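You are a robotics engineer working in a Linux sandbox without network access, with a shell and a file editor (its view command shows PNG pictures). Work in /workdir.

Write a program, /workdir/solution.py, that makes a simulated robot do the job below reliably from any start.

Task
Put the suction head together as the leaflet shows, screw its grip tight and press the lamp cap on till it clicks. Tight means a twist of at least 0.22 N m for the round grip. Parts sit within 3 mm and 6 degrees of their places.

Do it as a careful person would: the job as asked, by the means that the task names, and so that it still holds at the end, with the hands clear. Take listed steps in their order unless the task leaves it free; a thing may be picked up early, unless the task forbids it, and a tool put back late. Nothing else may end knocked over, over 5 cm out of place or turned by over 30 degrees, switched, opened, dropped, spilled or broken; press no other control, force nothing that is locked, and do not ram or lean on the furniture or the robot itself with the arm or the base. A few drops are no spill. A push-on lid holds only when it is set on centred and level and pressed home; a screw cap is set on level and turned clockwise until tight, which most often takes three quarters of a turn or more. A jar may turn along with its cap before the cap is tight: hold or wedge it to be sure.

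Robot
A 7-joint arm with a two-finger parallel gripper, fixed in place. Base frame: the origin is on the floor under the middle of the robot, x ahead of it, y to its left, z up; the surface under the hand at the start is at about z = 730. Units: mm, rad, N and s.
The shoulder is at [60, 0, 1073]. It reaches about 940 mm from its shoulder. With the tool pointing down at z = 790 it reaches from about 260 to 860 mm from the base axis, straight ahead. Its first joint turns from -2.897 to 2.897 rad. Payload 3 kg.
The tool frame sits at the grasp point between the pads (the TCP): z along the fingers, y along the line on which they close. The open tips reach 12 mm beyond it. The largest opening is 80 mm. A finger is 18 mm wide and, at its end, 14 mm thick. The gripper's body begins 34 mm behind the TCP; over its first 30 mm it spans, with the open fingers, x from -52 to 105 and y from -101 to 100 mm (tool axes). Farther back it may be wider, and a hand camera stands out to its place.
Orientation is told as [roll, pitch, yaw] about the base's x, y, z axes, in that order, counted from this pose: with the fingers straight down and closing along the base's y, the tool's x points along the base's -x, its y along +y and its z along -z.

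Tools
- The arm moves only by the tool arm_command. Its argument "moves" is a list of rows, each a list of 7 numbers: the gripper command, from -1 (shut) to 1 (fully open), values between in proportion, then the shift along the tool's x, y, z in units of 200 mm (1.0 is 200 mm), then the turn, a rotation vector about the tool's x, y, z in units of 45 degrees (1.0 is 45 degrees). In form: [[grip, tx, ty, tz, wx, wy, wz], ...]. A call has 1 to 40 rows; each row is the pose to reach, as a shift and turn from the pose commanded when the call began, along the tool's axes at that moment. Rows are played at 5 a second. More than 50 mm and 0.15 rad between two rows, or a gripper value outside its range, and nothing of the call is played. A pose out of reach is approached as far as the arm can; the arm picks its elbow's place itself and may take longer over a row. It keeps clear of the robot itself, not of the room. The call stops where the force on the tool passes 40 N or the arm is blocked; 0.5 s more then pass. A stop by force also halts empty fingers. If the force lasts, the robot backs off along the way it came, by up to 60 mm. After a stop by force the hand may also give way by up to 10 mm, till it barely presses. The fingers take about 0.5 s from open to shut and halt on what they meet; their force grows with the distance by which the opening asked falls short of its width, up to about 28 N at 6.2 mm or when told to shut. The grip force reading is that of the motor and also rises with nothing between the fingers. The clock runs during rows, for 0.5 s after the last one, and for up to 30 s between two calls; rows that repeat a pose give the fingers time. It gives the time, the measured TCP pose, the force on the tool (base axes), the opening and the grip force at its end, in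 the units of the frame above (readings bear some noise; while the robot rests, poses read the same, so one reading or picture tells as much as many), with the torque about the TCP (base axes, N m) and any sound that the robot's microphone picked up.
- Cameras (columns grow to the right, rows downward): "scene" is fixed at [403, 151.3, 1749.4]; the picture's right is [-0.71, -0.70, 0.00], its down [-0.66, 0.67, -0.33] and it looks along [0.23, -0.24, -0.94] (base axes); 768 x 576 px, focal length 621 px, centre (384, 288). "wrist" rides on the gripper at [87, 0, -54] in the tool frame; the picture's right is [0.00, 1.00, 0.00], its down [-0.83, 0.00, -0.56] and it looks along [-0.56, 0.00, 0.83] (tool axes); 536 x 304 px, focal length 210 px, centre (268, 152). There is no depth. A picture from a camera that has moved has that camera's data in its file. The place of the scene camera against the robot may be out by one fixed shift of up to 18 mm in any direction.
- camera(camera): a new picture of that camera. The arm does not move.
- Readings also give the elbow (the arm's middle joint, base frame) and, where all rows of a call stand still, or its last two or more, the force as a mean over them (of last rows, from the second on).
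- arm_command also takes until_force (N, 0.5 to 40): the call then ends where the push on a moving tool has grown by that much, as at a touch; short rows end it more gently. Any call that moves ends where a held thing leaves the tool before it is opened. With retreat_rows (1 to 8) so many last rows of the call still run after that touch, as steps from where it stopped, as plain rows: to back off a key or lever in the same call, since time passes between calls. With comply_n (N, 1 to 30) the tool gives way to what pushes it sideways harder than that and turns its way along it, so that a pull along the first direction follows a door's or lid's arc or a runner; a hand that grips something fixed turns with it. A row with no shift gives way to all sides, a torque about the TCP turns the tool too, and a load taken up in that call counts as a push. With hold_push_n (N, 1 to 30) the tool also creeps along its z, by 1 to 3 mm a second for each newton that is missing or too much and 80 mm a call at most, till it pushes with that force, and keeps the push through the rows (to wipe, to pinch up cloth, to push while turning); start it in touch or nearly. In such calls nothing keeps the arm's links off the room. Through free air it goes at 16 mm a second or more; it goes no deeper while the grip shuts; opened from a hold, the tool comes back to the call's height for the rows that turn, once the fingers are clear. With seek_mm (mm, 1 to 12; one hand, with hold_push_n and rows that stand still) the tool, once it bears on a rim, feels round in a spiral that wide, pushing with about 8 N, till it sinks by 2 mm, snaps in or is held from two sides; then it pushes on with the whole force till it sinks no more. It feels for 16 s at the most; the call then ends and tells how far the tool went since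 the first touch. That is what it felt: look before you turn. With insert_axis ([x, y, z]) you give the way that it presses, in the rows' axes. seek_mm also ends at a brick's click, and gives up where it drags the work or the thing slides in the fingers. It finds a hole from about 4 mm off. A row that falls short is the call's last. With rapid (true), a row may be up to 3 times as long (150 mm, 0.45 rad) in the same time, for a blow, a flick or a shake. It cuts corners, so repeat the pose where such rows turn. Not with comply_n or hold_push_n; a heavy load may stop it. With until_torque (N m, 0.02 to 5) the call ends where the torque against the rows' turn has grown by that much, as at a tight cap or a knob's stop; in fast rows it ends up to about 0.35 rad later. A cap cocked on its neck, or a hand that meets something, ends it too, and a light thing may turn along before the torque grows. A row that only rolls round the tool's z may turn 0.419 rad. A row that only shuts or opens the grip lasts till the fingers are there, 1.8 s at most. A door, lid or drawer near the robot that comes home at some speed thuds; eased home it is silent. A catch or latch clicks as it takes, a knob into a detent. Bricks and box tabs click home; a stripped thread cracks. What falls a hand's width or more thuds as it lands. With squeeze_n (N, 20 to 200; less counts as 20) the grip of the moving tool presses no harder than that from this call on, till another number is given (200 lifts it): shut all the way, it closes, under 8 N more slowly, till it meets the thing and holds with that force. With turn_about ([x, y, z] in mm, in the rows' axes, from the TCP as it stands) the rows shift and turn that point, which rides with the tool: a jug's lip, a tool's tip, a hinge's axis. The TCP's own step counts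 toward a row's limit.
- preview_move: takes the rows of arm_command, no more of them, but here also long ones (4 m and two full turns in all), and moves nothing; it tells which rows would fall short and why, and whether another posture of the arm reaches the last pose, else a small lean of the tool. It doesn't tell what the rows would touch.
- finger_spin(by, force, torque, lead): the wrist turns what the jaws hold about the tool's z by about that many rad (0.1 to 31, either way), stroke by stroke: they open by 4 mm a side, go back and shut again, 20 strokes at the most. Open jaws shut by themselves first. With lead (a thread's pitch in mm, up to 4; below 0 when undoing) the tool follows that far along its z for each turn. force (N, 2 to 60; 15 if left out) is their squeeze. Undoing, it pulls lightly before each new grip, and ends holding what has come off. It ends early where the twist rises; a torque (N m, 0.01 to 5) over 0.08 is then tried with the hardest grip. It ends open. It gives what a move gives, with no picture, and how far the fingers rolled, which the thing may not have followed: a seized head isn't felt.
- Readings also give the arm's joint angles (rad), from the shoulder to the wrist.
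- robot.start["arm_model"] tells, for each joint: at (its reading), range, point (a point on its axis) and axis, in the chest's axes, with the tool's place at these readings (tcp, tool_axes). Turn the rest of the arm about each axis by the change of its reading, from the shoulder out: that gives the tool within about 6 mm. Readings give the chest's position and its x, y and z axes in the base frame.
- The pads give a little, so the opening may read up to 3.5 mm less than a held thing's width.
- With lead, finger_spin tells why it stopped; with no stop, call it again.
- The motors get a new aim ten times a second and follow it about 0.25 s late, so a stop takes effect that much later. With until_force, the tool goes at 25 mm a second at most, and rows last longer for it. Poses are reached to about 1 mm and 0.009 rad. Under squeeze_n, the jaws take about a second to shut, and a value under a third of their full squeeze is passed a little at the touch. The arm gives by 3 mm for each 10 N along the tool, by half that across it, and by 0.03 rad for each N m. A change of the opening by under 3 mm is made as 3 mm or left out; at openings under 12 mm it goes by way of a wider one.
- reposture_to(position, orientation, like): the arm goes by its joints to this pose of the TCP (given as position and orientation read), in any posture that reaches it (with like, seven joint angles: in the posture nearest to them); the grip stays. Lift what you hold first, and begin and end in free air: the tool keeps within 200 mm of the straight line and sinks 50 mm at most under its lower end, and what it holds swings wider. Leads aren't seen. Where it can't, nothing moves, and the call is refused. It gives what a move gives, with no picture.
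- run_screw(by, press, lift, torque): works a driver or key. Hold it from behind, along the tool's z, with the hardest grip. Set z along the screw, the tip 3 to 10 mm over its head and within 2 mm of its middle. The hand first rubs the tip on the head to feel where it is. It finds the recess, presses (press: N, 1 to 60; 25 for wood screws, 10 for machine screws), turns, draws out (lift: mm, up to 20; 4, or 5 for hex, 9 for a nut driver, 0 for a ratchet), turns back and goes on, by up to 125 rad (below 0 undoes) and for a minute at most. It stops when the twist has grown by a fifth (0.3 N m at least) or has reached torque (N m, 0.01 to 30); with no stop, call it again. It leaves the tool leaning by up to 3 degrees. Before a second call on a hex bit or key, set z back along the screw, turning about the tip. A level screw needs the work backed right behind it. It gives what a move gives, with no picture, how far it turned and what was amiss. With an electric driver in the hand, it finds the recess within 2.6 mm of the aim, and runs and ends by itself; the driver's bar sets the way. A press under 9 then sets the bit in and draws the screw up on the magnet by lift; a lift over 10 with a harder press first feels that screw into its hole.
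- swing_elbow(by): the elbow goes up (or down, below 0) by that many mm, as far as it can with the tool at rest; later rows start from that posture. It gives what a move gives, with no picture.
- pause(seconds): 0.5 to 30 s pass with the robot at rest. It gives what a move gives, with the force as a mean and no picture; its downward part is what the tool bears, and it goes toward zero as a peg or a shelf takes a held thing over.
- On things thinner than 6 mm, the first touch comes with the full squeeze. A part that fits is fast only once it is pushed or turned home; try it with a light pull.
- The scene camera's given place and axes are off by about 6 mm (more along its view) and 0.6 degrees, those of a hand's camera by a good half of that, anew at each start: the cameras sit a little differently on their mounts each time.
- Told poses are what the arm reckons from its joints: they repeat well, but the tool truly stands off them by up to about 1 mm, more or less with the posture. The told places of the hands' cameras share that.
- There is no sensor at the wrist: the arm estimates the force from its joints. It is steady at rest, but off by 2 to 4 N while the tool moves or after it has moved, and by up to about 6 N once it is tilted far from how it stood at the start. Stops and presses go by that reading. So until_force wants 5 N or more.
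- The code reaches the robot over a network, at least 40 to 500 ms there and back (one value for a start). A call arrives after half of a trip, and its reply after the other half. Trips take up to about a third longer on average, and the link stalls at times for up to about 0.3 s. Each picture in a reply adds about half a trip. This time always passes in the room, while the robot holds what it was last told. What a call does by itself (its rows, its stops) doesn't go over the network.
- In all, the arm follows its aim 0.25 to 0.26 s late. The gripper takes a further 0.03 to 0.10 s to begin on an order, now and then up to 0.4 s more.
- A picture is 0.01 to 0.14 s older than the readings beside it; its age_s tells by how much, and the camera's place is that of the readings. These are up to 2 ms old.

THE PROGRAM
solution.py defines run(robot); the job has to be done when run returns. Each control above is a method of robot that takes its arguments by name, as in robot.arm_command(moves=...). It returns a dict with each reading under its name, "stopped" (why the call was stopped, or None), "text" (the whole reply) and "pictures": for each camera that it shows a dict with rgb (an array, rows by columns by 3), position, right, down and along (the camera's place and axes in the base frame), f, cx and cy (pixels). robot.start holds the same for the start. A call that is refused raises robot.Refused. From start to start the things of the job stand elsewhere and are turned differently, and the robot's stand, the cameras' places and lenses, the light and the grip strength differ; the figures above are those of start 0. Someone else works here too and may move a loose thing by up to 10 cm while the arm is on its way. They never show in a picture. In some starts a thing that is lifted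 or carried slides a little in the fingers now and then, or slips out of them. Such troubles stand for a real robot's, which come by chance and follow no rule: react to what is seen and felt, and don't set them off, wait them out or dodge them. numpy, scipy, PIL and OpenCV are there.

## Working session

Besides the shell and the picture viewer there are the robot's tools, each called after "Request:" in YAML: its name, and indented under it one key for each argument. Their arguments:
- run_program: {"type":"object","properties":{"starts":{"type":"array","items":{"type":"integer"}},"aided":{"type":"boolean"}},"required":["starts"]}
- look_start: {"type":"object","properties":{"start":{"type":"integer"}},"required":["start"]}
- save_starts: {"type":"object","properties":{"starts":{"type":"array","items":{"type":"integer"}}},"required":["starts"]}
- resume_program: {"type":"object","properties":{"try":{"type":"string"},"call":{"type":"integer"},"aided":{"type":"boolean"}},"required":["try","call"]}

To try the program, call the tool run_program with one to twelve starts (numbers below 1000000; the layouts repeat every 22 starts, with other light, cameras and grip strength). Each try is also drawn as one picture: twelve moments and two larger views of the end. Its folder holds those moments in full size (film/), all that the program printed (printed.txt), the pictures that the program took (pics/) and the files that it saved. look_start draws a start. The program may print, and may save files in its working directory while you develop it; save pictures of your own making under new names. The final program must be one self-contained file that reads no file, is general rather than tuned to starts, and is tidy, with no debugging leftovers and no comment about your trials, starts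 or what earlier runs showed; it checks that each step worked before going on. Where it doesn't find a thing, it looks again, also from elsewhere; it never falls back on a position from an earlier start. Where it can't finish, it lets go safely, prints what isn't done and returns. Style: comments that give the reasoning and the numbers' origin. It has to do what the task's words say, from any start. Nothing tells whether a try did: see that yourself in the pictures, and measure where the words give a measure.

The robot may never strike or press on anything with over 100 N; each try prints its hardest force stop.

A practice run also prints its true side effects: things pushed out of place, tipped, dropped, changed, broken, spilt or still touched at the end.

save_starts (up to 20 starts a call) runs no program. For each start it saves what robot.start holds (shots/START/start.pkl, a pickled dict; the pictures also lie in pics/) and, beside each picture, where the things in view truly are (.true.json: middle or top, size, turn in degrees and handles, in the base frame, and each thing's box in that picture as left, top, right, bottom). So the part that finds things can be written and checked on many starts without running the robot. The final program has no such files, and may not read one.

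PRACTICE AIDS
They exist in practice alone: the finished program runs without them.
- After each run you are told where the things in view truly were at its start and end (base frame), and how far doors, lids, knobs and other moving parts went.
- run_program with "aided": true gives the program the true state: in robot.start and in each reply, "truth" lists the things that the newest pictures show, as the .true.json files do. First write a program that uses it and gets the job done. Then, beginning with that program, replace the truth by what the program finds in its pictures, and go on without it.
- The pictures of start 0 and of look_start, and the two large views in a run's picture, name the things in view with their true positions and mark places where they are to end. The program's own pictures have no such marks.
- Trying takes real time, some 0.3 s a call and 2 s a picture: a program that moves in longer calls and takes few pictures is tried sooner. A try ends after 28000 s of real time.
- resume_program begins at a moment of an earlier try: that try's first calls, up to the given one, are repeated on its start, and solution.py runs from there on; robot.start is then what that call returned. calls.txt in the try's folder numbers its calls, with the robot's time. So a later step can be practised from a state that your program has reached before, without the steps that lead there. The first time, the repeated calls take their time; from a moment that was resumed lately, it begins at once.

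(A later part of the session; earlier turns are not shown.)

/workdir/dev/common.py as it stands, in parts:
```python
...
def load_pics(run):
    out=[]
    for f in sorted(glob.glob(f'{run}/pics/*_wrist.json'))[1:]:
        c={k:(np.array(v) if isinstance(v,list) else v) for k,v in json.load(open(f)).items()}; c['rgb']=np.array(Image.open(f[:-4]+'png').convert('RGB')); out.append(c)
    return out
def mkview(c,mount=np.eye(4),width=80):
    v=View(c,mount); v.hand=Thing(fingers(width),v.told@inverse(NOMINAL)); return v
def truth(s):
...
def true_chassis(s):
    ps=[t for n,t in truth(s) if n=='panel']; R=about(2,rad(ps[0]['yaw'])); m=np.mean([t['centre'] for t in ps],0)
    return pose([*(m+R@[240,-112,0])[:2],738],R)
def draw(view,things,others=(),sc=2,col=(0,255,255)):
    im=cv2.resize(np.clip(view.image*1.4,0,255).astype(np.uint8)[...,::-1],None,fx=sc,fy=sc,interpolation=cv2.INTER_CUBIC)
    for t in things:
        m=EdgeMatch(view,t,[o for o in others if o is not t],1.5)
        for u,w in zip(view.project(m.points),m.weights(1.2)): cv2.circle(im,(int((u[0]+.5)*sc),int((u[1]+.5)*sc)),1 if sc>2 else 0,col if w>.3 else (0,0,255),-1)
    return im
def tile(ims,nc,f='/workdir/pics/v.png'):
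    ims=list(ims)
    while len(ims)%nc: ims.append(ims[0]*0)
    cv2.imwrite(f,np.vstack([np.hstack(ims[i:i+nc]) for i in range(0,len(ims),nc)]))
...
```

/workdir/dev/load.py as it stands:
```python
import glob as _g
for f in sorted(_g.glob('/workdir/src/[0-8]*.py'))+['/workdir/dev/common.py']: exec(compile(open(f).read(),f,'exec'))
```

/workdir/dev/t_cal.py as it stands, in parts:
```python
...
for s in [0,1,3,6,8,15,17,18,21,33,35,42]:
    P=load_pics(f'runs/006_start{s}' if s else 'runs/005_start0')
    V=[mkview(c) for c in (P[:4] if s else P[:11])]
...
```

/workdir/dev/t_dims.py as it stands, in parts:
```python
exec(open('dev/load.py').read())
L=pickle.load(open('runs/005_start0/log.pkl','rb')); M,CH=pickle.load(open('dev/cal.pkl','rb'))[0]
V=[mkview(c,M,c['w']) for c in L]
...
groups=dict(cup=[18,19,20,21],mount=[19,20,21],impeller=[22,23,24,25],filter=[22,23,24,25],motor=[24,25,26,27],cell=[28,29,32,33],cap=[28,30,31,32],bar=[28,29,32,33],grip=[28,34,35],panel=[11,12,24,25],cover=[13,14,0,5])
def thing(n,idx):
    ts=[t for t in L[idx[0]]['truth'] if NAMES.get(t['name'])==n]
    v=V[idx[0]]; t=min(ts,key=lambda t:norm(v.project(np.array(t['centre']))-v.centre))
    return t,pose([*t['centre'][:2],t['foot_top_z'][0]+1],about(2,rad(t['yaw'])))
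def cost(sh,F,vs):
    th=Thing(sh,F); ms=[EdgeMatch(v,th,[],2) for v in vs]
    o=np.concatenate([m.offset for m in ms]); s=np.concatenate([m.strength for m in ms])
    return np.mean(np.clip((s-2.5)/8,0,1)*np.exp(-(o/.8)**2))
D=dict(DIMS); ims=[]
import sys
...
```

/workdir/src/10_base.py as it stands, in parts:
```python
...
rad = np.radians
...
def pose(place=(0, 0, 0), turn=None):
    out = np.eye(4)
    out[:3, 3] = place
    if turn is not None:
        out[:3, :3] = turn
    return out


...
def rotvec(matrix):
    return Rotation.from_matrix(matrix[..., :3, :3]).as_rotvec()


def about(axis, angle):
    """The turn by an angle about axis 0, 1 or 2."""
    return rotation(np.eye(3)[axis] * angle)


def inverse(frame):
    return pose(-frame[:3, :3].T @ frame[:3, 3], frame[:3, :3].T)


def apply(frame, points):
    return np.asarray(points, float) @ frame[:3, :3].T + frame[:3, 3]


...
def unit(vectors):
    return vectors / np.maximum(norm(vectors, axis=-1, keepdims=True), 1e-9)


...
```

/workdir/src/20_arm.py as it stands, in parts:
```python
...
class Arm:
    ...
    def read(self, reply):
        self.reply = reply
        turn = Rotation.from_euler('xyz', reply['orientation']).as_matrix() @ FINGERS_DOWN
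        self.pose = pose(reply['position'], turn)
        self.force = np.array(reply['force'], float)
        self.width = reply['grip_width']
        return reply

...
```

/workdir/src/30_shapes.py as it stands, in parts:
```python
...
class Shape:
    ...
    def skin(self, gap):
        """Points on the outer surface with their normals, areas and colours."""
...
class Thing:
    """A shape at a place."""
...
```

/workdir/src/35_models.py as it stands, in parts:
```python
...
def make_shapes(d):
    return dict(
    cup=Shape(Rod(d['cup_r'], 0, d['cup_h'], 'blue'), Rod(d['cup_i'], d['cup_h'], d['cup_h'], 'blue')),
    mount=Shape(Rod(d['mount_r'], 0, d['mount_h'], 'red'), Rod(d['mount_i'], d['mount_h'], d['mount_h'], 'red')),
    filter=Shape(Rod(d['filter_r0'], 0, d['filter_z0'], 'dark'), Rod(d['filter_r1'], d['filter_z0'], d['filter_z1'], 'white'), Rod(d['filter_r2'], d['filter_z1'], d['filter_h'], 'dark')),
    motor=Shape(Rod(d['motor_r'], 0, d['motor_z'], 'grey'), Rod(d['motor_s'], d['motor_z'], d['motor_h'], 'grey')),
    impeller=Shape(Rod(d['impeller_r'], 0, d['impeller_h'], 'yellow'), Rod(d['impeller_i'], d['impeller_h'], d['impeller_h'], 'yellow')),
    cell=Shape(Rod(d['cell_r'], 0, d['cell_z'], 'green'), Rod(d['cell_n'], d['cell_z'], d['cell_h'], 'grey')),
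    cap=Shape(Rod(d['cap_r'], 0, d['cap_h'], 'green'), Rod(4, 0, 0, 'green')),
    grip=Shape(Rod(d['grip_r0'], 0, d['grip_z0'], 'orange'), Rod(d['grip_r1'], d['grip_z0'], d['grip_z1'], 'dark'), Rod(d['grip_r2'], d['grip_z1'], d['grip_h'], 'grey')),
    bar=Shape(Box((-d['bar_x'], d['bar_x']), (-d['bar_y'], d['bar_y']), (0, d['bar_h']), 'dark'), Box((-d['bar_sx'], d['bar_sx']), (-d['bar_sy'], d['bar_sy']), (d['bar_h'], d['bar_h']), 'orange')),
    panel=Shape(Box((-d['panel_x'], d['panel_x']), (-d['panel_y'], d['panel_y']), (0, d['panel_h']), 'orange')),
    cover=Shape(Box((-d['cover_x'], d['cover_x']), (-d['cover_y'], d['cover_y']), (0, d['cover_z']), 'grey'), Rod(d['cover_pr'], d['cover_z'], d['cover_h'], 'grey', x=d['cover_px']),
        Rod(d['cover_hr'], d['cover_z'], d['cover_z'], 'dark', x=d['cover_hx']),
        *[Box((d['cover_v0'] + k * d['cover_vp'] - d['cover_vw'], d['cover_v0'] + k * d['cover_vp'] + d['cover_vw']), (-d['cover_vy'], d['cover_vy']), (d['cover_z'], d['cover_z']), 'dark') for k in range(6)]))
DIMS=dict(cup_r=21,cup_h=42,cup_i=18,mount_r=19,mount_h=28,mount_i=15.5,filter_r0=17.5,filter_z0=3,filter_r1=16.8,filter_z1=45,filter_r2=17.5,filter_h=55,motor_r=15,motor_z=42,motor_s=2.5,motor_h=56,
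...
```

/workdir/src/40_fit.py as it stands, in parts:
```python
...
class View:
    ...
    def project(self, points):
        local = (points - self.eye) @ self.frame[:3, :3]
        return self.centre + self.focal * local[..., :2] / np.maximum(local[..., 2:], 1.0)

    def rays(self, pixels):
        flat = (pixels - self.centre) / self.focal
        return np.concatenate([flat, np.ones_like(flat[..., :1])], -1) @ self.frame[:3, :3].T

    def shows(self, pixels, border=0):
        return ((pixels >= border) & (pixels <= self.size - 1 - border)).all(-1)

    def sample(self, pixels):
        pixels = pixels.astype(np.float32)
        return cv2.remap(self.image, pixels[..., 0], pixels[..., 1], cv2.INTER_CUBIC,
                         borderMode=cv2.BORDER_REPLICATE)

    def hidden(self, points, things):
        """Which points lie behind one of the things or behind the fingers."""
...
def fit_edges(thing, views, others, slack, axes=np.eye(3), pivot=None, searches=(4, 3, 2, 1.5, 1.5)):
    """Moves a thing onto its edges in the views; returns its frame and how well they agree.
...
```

View /workdir/pics/v.png

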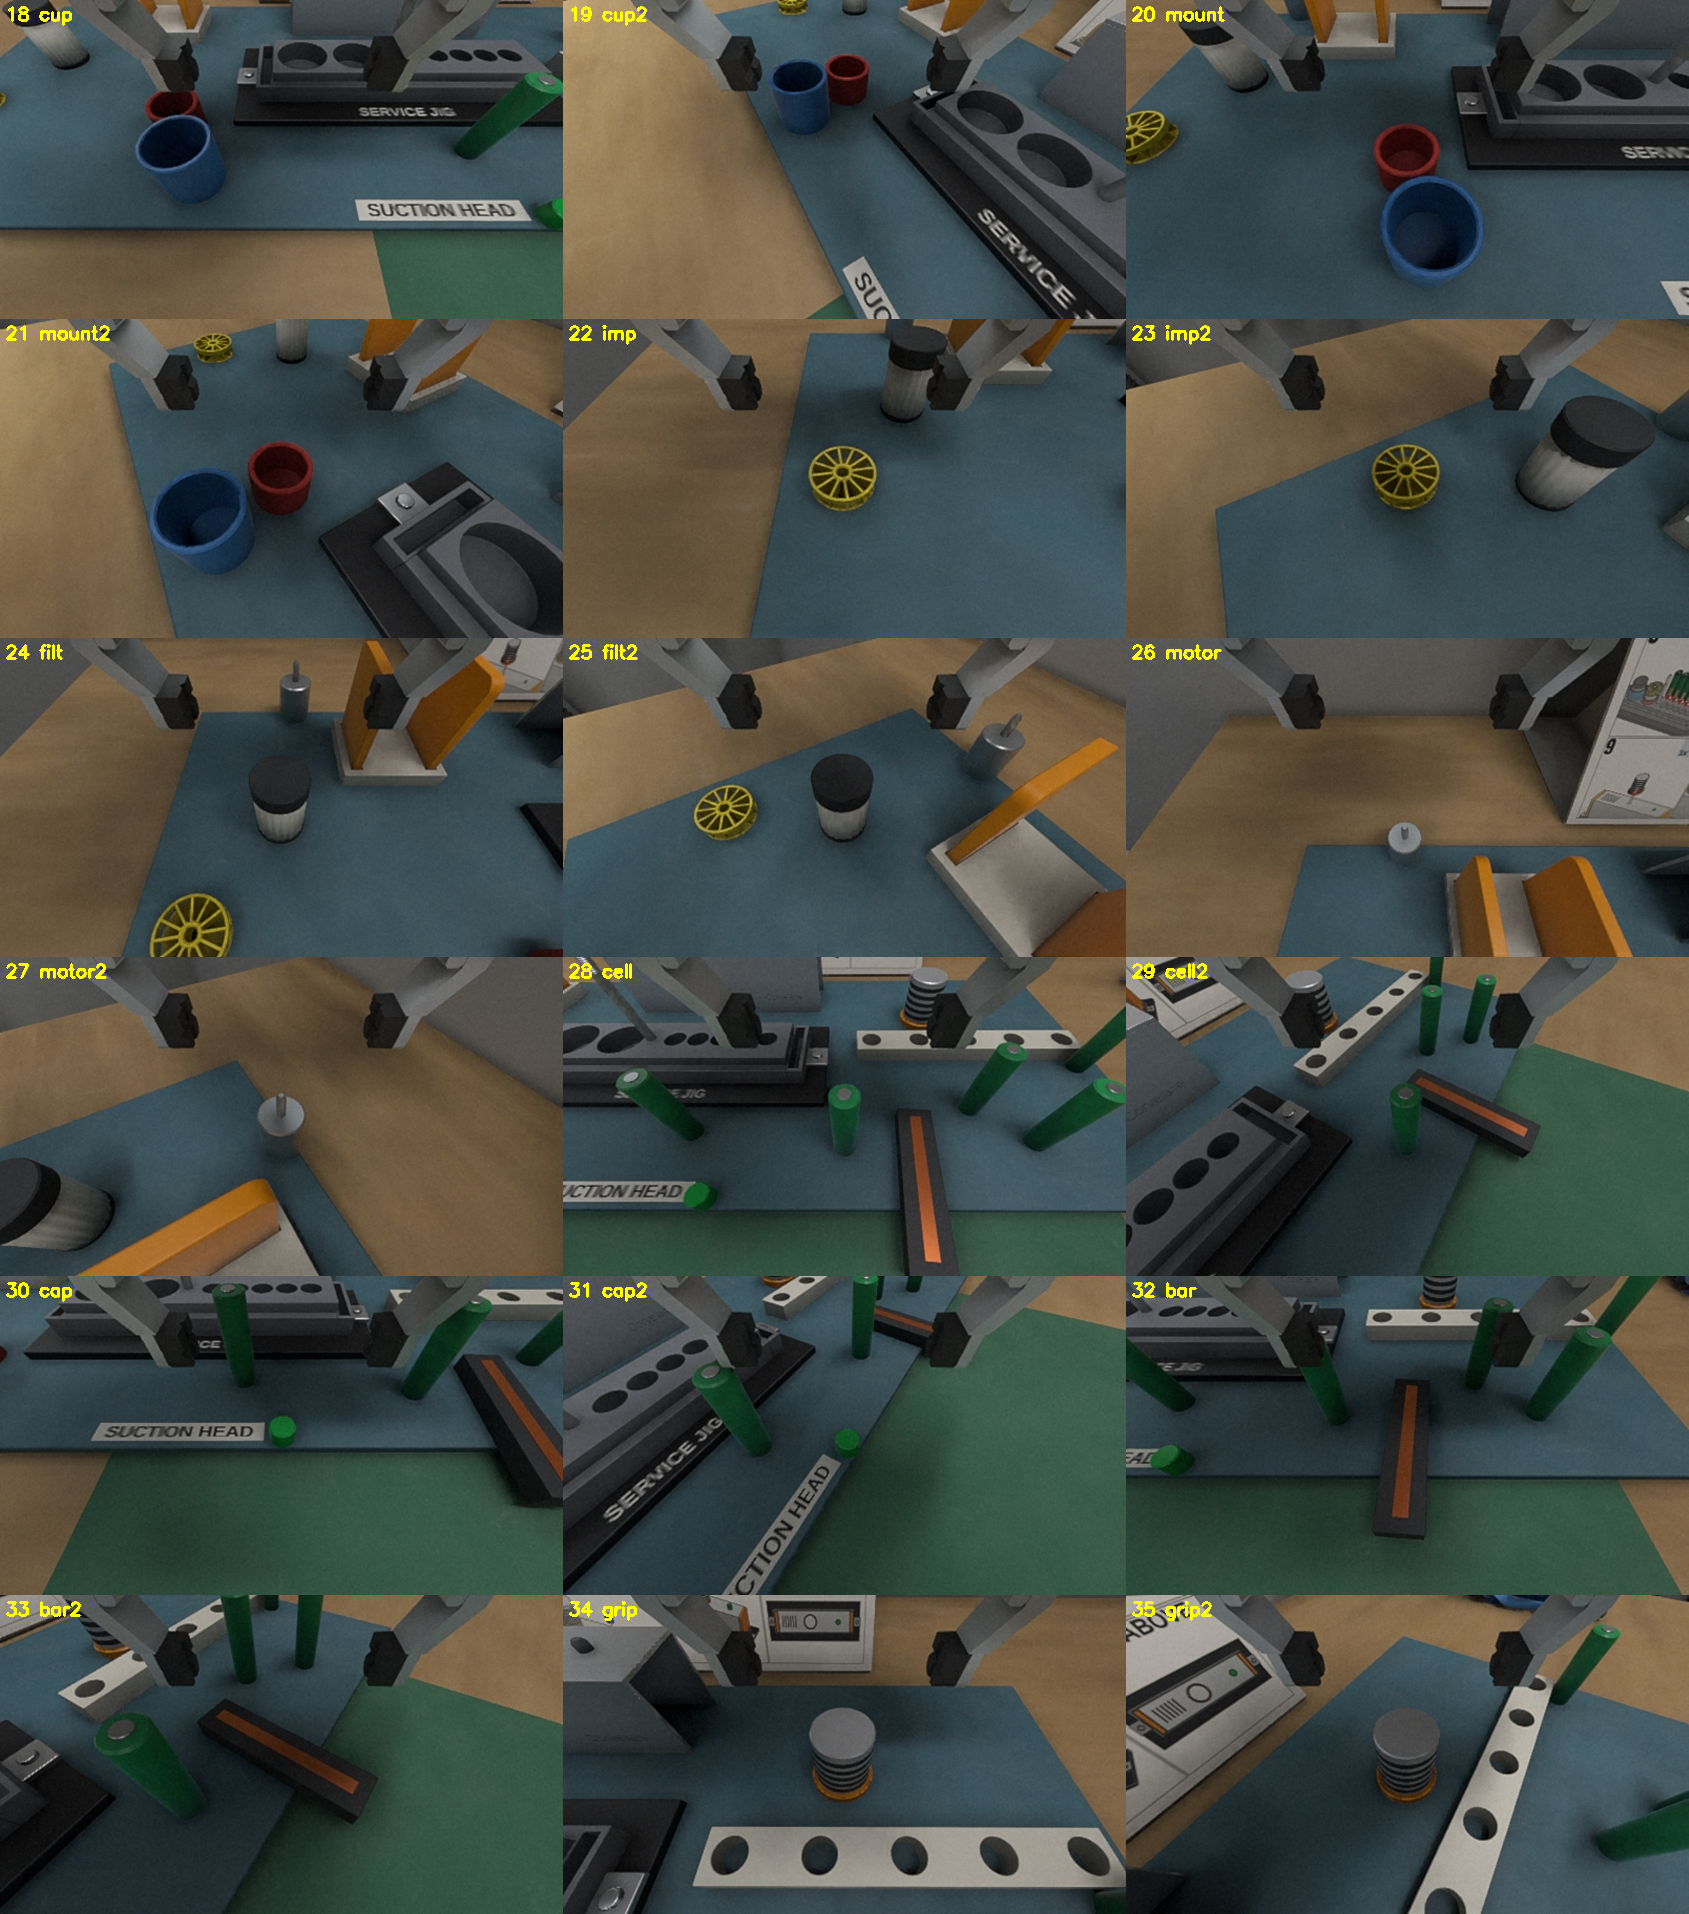

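```bash
cd /workdir; python3 - <<'E'
s=open('dev/t_dims.py').read()
s=s.replace("""    ts=[t for t in L[idx[0]]['truth'] if NAMES.get(t['name'])==n]
""","""    ts=[t for k,t in truth(0) if k==n]
    if n=='cup':
        r=V[20].rays(np.array([535-(1431-1126)/1.05,303-220/1.05])); p=V[20].eye+r*(780-V[20].eye[2])/r[2]; ts=[dict(ts[0],centre=[p[0],p[1],759])]
""")
open('dev/t_dims.py','w').write(s)
E
python3 dev/t_dims.py
```

```text
cup [42.0, 42.0, 42.0] [np.float64(537.2935985803302), np.float64(124.79542093742643), 759] [537.1 124.6 737.9] 0.57
mount [38.0, 38.0, 28.0] [584.0, 136.0, 752.0] [584.8 135.1 738.1] 0.76
impeller [40.0, 40.0, 13.0] [609.0, 329.0, 744.0] [609.5 328.1 739.3] 0.82
filter [35.0, 35.0, 55.0] [681.0, 282.0, 765.0] [681.5 280.9 738.3] 0.61
motor [30.0, 30.0, 56.0] [812.0, 268.0, 766.0] [812.5 267.  735.8] 0.44
cell [18.0, 18.0, 65.0] [547.0, -213.0, 770.0] [ 548.2 -213.8  738.4] 0.59
cap [16.0, 16.0, 13.0] [507.0, -117.0, 744.0] [ 507.9 -117.6  739. ] 0.62
bar [112.0, 27.0, 13.0] [519.0, -265.0, 744.0] [ 520.  -266.   738.8] 0.76
grip [42.0, 42.0, 52.0] [716.0, -300.0, 764.0] [ 717.4 -300.9  737.5] 0.57
panel [8.0, 58.0, 85.0] [752.0, 160.0, 780.0] [752.3 159.2 738.5] 0.5
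cover [225.0, 58.0, 75.0] [765.0, -70.0, 775.0] [765.6 -69.6 739.4] 0.7
```

View /workdir/pics/v.png

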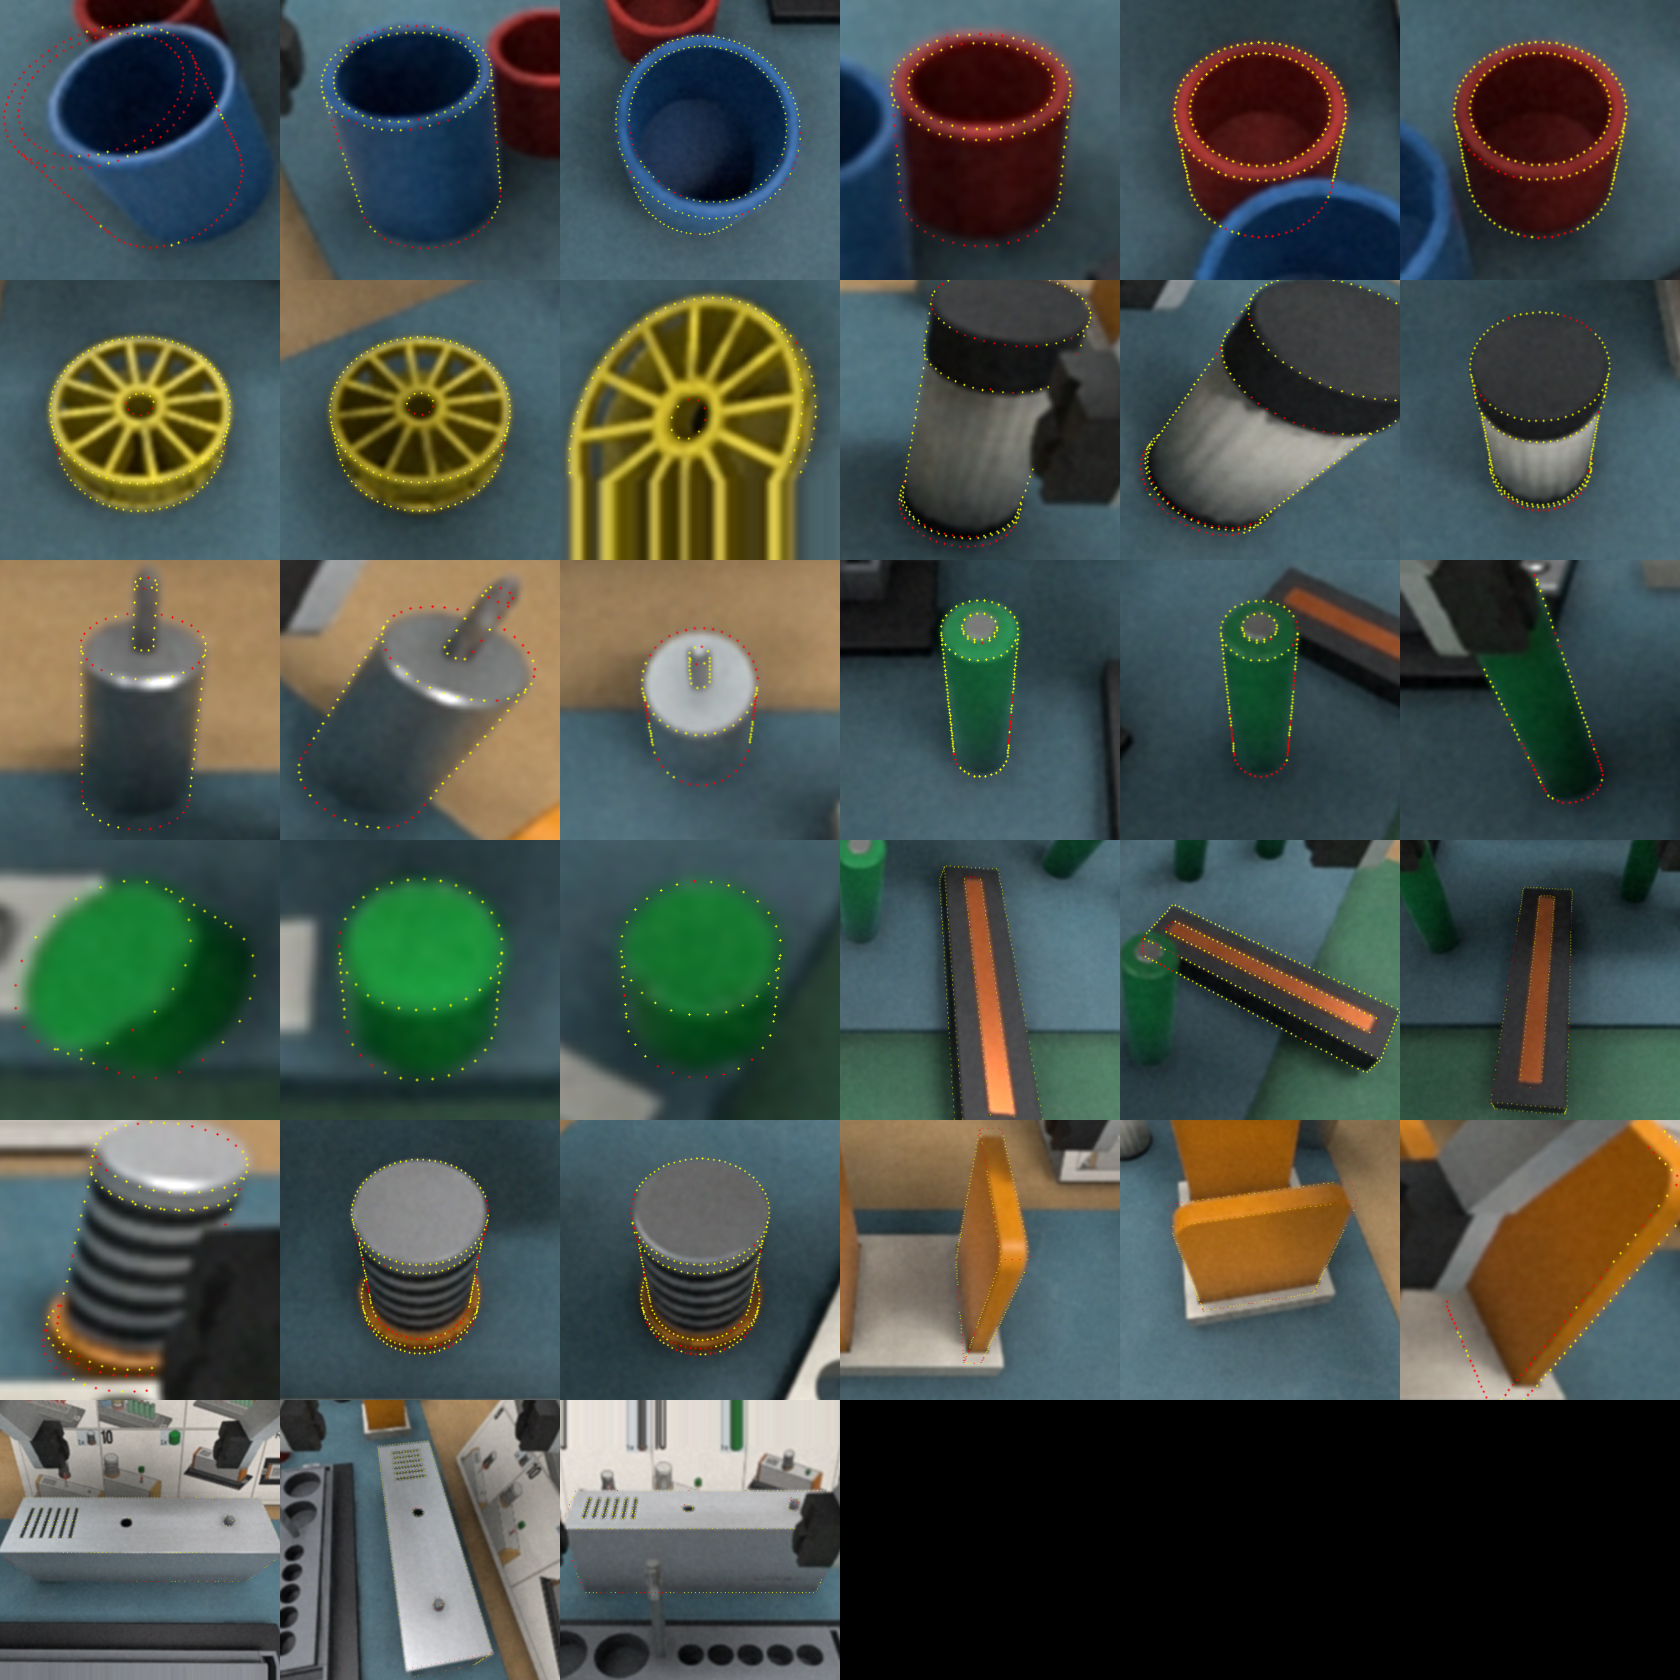

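```bash
cd /workdir; cat > dev/t_dims2.py <<'E'
s=open('dev/t_dims.py').read(); exec(s[:s.index('D=dict(DIMS)')])
groups['cup']=[19,20,21]
D=dict(DIMS); D['motor_z']=38
fixed={'cup_h','mount_h','filter_h','motor_h','impeller_h','cell_h','cap_h','grip_h','panel_h','cover_h'}
for n,idx in groups.items():
    t,F=thing(n,idx); vs=[V[i] for i in idx]; sl=(5,5,1,0,0,3 if n in('bar','panel','cover') else 0)
    F,sup=fit_edges(Thing(make_shapes(D)[n],F),vs,[],sl,searches=(6,4,3,2,1.5))
    keys=[k for k in D if k.startswith(n+'_') and k not in fixed]
    for it,st in enumerate((1,.5,.25)):
        for k in keys:
            c=[(cost(make_shapes({**D,k:D[k]+j*st*(.2 if k=='cover_vp' else 1)})[n],F,vs),D[k]+j*st*(.2 if k=='cover_vp' else 1)) for j in (-2,-1,0,1,2) if D[k]+j*st>0.4 or D[k]<0]
            D[k]=max(c)[1]
        F,sup=fit_edges(Thing(make_shapes(D)[n],F),vs,[],sl,searches=(2,1.5))
    print(n,{k[len(n)+1:]:round(D[k],2) for k in keys},F[:3,3].round(1),sup.mean().round(2),flush=True)
E
time python3 dev/t_dims2.py
```

```text
cup {'r': 21.0, 'i': 18.0} [537.1 124.6 737.9] 0.71
mount {'r': 19.0, 'i': 15.5} [584.8 135.1 738.1] 0.77
impeller {'r': 20.0, 'i': 3.5} [609.5 328.1 739.3] 0.83
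filter {'r0': 15.5, 'z0': 1.5, 'r1': 16.55, 'z1': 44.5, 'r2': 17.5} [681.4 280.8 738.5] 0.72
motor {'r': 14.75, 'z': 38.0, 's': 2.75} [812.2 266.8 738.2] 0.58
cell {'r': 9.0, 'z': 63.75, 'n': 3.75} [ 548.1 -213.7  738.6] 0.61
cap {'r': 7.5} [ 508.  -117.9  739. ] 0.71
bar {'x': 56.0, 'y': 13.25, 'h': 13.0, 'sx': 48.5, 'sy': 4.25} [ 520.  -265.9  739. ] 0.81
grip {'r0': 20.25, 'z0': 5.25, 'r1': 15.25, 'z1': 47.0, 'r2': 18.25} [ 717.  -300.7  737.9] 0.7
panel {'x': 3.5, 'y': 29.0} [752.4 159.1 738.7] 0.56
cover {'x': 110.5, 'y': 29.0, 'z': 68.0, 'pr': 2.75, 'px': 76.0, 'hr': 4.5, 'hx': -11.25, 'v0': -97.0, 'vp': 8.0, 'vw': 1.55, 'vy': 16.0} [765.7 -69.2 739.1] 0.76
real	0m5.843s
user	0m5.943s
sys	0m0.096s
```

```bash
cd /workdir; cat > src/35_models.py <<'E'


# ----------------------------------------------------------------------------------------------
# The kit, measured in the hand camera's pictures
# ----------------------------------------------------------------------------------------------

TABLE_Z, BOARD_Z = 730.0, 738.0

# The chassis: x runs from the cup's end to the cells' end, z counts from the board.
DECK, LEDGE, POST_TOP = 32.0, 24.0, 110.0
CUP_X, MOUNT_X, POST_X, PANEL_X = -87.0, -41.0, -13.0, 118.0
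CELL_XS = [8.0 + 21.0 * k for k in range(5)]
PEG_X = 75.0

SHAPES = dict(
    chassis=Shape(
        Box((-145, 145), (-55, 55), (0, 7), 'dark'),
        Box((-126, 126), (-33, 33), (7, LEDGE), 'grey'),
        Box((-112, 112), (-25, 25), (LEDGE, DECK), 'grey'),
        Rod(4, DECK, POST_TOP, 'metal', x=POST_X),
        Rod(21.4, DECK, DECK, 'dark', x=CUP_X), Rod(19.4, DECK, DECK, 'dark', x=MOUNT_X),
        *[Rod(9.3, DECK, DECK, 'dark', x=x) for x in CELL_XS],
        *[Box((s * 113.7, s * 122.4), (-29.5, 29.5), (LEDGE, LEDGE), 'dark') for s in (1, -1)]),
    cover=Shape(
        Box((-111.5, 111.5), (-29, 29), (0, 68), 'grey'),
        Rod(3, 68, 75, 'grey', x=PEG_X), Rod(4.6, 68, 68, 'dark', x=POST_X + 0.7),
        *[Box((x - 1.5, x + 1.5), (-16, 16), (68, 68), 'dark') for x in range(-98, -57, 8)]),
    panel=Shape(Box((-3.7, 3.7), (-29, 29), (0, 85), 'orange')),
    cup=Shape(Rod(21, 0, 42, 'blue'), Rod(18, 42, 42, 'blue')),
    mount=Shape(Rod(19, 0, 28, 'red'), Rod(15.5, 28, 28, 'red')),
    impeller=Shape(Rod(20, 0, 13, 'yellow'), Rod(3.5, 13, 13, 'yellow')),
    bar=Shape(Box((-56, 56), (-13.3, 13.3), (0, 13), 'dark'),
              Box((-48.5, 48.5), (-4.2, 4.2), (13, 13), 'copper')),
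    cell=Shape(Rod(9, 0, 63.8, 'green'), Rod(3.8, 63.8, 65, 'grey')),
    cap=Shape(Rod(7.7, 0, 13, 'green')),
    grip=Shape(Rod(20.5, 0, 5, 'orange'), Rod(16, 5, 47, 'ribs'), Rod(18.2, 47, 52, 'grey')),
    filter=Shape(Rod(16.4, 0, 44.5, 'white'), Rod(17.5, 44.5, 55, 'dark')),
    motor=Shape(Rod(14.9, 0, 38, 'metal', top='grey'), Rod(2.8, 38, 56, 'metal')))


def fingers(opening):
    """Both cranked fingers in the tool frame: pad, two steps of the crank, and root."""
    steps = [(9, 0, 14, -5, 12), (10, 7, 21, -13, -5), (11, 12, 28, -24, -13), (12, 4, 28, -36, -24)]
    return Shape(*[Box((-x, x), (s * (opening / 2 + y0), s * (opening / 2 + y1)), (z0, z1), 'dark')
                   for x, y0, y1, z0, z1 in steps for s in (1, -1)])
COLOUR_INDEX = {n: i for i, n in enumerate('board wood mat red blue yellow green orange copper white grey dark ribs metal'.split())}
E
cat > dev/t_col.py <<'E'
exec(open('dev/load.py').read())
CAL=pickle.load(open('dev/cal.pkl','rb')); names=list(COLOUR_INDEX); data={}; per={}
def feat(rgb):
    l=np.log(rgb+5); return np.stack([l[...,1]-l[...,0],l[...,2]-l[...,1],np.log(rgb.mean(-1)+5)],-1)
for s in [1,3,6,8,15,17,18,21,33,42]:
    P=load_pics(f'runs/006_start{s}'); M,CH=CAL[s]; V=[mkview(c,M) for c in P[:10]]
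    off=CH[:3,3]-true_chassis(s)[:3,3]
    th=[('chassis',Thing(SHAPES['chassis'],CH))]
    for n,t in truth(s):
        if not t['tilt']: th.append((n,Thing(SHAPES[n],pose(off+[*t['centre'][:2],t['foot_top_z'][0]],about(2,rad(t['yaw']))))))
    rng=np.random.default_rng(0)
    def grab(v,pts,others):
        px=v.project(pts); k=v.shows(px,2); k[k]=~v.hidden(pts[k],others); return v.sample(px[k][None])[0] if k.any() else np.zeros((0,3)),k
    def patch(u0,u1,v0,v1,z): return apply(CH,np.c_[rng.uniform(u0,u1,300),rng.uniform(v0,v1,300),np.full(300,z)])
    allt=[t for n,t in th]
    ref=np.median(grab(V[0],patch(-400,400,-120,60,0),allt)[0],0); g=np.array([62,84,90])/ref
    print(s,ref.round(0),end='; ')
    for v in V:
        for n,p in (('board',patch(-400,170,-110,60,0)),('wood',np.r_[patch(-520,-430,-200,200,-8),patch(430,520,-200,200,-8),patch(-400,-60,-250,-150,-8)]),('mat',patch(-30,330,-300,-150,-8))):
            data.setdefault(n,[]).append(feat(grab(v,p,allt)[0].clip(0)*g))
        for n,t in th:
            p,nr,a,c=t.shape.skin(4); p=apply(t.frame,p); nr=nr@t.frame[:3,:3].T
            k=(unit(v.eye-p)*nr).sum(1)>.45
            col,kk=grab(v,p[k],allt)
            for ci in set(c): data.setdefault(names[ci]+' '+n,[]).append(feat(col[c[k][kk]==ci].clip(0)*g))
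print()
data={k:np.vstack(d) for k,d in sorted(data.items())}; pickle.dump(data,open('dev/col.pkl','wb'))
for k,d in data.items():
    q=np.percentile(d,[10,50,90],axis=0).T; print(f'{k:18s}',len(d),*[x.round(2) for x in q])
E
python3 dev/t_col.py
```

```text
1 [63. 89. 98.]; 3 [61. 84. 89.]; 6 [63. 87. 95.]; 8 [64. 89. 95.]; 15 [54. 75. 80.]; 17 [60. 80. 84.]; 18 [ 70.  94. 100.]; 21 [58. 78. 82.]; 33 [75. 99. 96.]; 42 [60. 85. 92.]; 
blue cup           5945 [0.39 0.73 0.97] [0.29 0.4  0.57] [3.2  3.77 4.48]
board              11468 [0.25 0.28 0.31] [0.06 0.07 0.08] [4.21 4.4  4.54]
copper bar         2761 [-0.6  -0.54 -0.45] [-0.56 -0.46 -0.33] [4.16 4.42 4.77]
dark bar           8828 [-0.13  0.01  0.19] [-0.08 -0.01  0.04] [3.13 3.95 4.12]
dark chassis       89437 [-0.01  0.02  0.09] [-0.02  0.01  0.04] [3.28 3.68 4.25]
dark cover         2482 [0.   0.02 0.05] [-0.03 -0.01  0.01] [3.82 4.13 4.51]
dark filter        2570 [-0.07  0.02  0.08] [-0.12  0.    0.03] [3.27 3.9  4.1 ]
green cap          884 [0.54 1.11 1.59] [-0.86 -0.66 -0.21] [3.35 4.25 4.55]
green cell         9732 [0.39 1.   1.27] [-0.55 -0.42 -0.15] [3.3  3.71 4.38]
grey cell          580 [0.01 0.1  0.53] [-0.34 -0.1  -0.02] [4.38 4.64 5.25]
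grey chassis       61589 [0.01 0.02 0.04] [0.01 0.02 0.03] [3.87 4.45 4.65]
grey cover         87596 [-0.    0.06  0.12] [-0.02  0.01  0.04] [3.96 4.4  4.93]
grey grip          3226 [-0.01  0.    0.05] [-0.03 -0.01  0.01] [4.48 4.85 4.99]
grey motor         1183 [0.   0.03 0.06] [-0.02  0.    0.02] [4.57 4.78 5.07]
mat                11445 [0.39 0.43 0.46] [-0.25 -0.24 -0.22] [4.26 4.36 4.45]
metal chassis      1638 [0.   0.04 0.11] [-0.02 -0.    0.02] [3.93 4.21 4.81]
metal motor        2184 [0.05 0.23 0.3 ] [-0.    0.05  0.07] [3.74 4.01 4.44]
orange grip        1418 [-0.42 -0.33 -0.11] [-0.92 -0.52 -0.15] [3.75 4.12 4.48]
orange panel       18913 [-0.52 -0.46 -0.06] [-1.59 -1.28 -0.11] [3.91 4.13 4.68]
red mount          3775 [-1.29 -1.   -0.6 ] [-0.14 -0.07  0.01] [3.23 3.67 4.39]
ribs grip          3330 [-0.2   0.06  0.12] [-0.21  0.    0.03] [3.43 3.93 4.28]
white filter       2576 [-0.04  0.    0.15] [-0.1  -0.07 -0.  ] [3.65 4.41 4.82]
wood               26785 [-0.21 -0.19 -0.16] [-0.37 -0.33 -0.31] [4.52 4.71 4.86]
yellow impeller    3117 [-0.15 -0.1  -0.06] [-1.66 -0.99 -0.56] [3.87 4.39 4.75]
```

```bash
cd /workdir; cat > dev/t_fix.py <<'E'
exec(open('dev/load.py').read())
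CAL=pickle.load(open('dev/cal.pkl','rb'))
def mk(d):
    return dict(rack=(Shape(Box((-d['rx'],d['rx']),(-d['ry'],d['ry']),(0,d['rz']),'white'),*[Rod(9.5,d['rz'],d['rz'],'dark',x=k*d['rp']) for k in range(-2,3)]),pose([292,20,0])),
     stand=(Shape(Box((-d['sx'],d['sx']),(-d['sy'],d['sy']),(0,d['sz']),'white')),pose([-240,112,0])),
     label=(Shape(Box((-d['lx'],d['lx']),(-d['ly'],d['ly']),(0,0),'white')),pose([0,-128,0])),
     board=(Shape(Box((-d['bx'],d['bx']),(-d['by'],d['by']),(0,0),'white')),pose([0,20,0])),
     leaf=(Shape(Box((-d['fx'],d['fx']),(0,d['fy']),(0,0),'white')),pose([70,208,-8],about(0,rad(65)))))
D=dict(rx=112,ry=15,rz=14,rp=46,sx=41,sy=36,sz=12,lx=55,ly=11,bx=420,by=160,fx=210,fy=297)
ims=[]
for s in [1,3,6,8,15,17,18,21,33,42]:
    P=load_pics(f'runs/006_start{s}'); M,CH=CAL[s]; V=[mkview(c,M) for c in P[:10]]; th=[]
    print(s,end=' ')
    for n,(sh,F) in mk(D).items():
        F,sup=fit_edges(Thing(sh,CH@F),V,[],(5,5,2,0,0,1) if n!='leaf' else (10,10,2,5,0,1),axes=CH[:3,:3],searches=(8,6,4,3,2,1.5)); th.append(Thing(sh,F)); d=inverse(CH)@F
        print(n,d[:3,3].round(0),round(np.degrees(rotvec(d)[0 if n=='leaf' else 2]),1),sup.mean().round(1),end=' ')
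    print()
    if s in(1,17): ims+=[draw(V[i],th,sc=1.5)[::-1,::-1] for i in (0,4,8)]
tile(ims,2)
E
python3 dev/t_fix.py
```

```text
1 rack [286.  20.   2.] 0.1 0.7 stand [-240.  112.    2.] 0.2 0.6 label [  -0. -127.   -0.] 2.5 0.3 board [ 1. 20. -1.] 0.1 0.6 leaf [ 69. 215. -12.] 68.6 0.3 
3 rack [287.  20.   2.] -0.1 0.6 stand [-240.  114.    2.] -0.3 0.4 label [  -0. -128.    0.] 0.1 0.6 board [ 0. 21. -1.] -0.1 0.6 leaf [ 69. 210.  -1.] 60.3 0.5 
6 rack [286.  21.   2.] 0.2 0.7 stand [-240.  112.    2.] 0.1 0.6 label [   1. -129.   -2.] 0.6 0.3 board [ 0. 21. -1.] 0.1 0.6 leaf [ 72. 202.  -2.] 60.0 0.5 
8 rack [286.  20.   2.] -0.2 0.7 stand [-240.  112.    2.] -0.2 0.6 label [   0. -130.    1.] -2.4 0.4 board [ 0. 20. -1.] 0.0 0.6 leaf [ 70. 211. -12.] 61.7 0.2 
15 rack [286.  20.   2.] -0.3 0.5 stand [-240.  114.    2.] -0.8 0.5 label [  -0. -128.   -0.] 0.7 0.5 board [-1. 21. -1.] -0.1 0.5 leaf [ 71. 206. -11.] 66.6 0.4 
17 rack [287.  20.   1.] -0.3 0.6 stand [-240.  113.    2.] -0.2 0.5 label [  -0. -128.   -0.] 0.5 0.5 board [-0. 20. -1.] -0.1 0.6 leaf [ 70. 206.  -3.] 60.5 0.5 
18 rack [286.  20.   2.] -0.1 0.6 stand [-240.  113.    2.] -0.4 0.5 label [  -0. -127.   -0.] -1.2 0.4 board [-0. 21. -1.] -0.1 0.6 leaf [ 71. 205.  -2.] 59.7 0.5 
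21 rack [286.  20.   2.] -0.1 0.7 stand [-240.  113.    2.] -0.0 0.6 label [  -0. -129.   -1.] 0.0 0.5 board [ 0. 20. -1.] -0.0 0.7 leaf [ 68. 205.  -1.] 60.1 0.4 
33 rack [286.  20.   1.] -0.0 0.7 stand [-240.  112.    2.] -0.2 0.6 label [   0. -128.   -1.] 0.2 0.5 board [-0. 20. -1.] 0.0 0.6 leaf [ 74. 204.  -7.] 63.3 0.5 
42 rack [287.  21.   2.] 0.1 0.7 stand [-240.  112.    2.] 0.0 0.6 label [  -0. -126.   -0.] 2.8 0.4 board [-0. 20. -1.] 0.1 0.7 leaf [ 73. 211.  -9.] 70.3 0.3 
```

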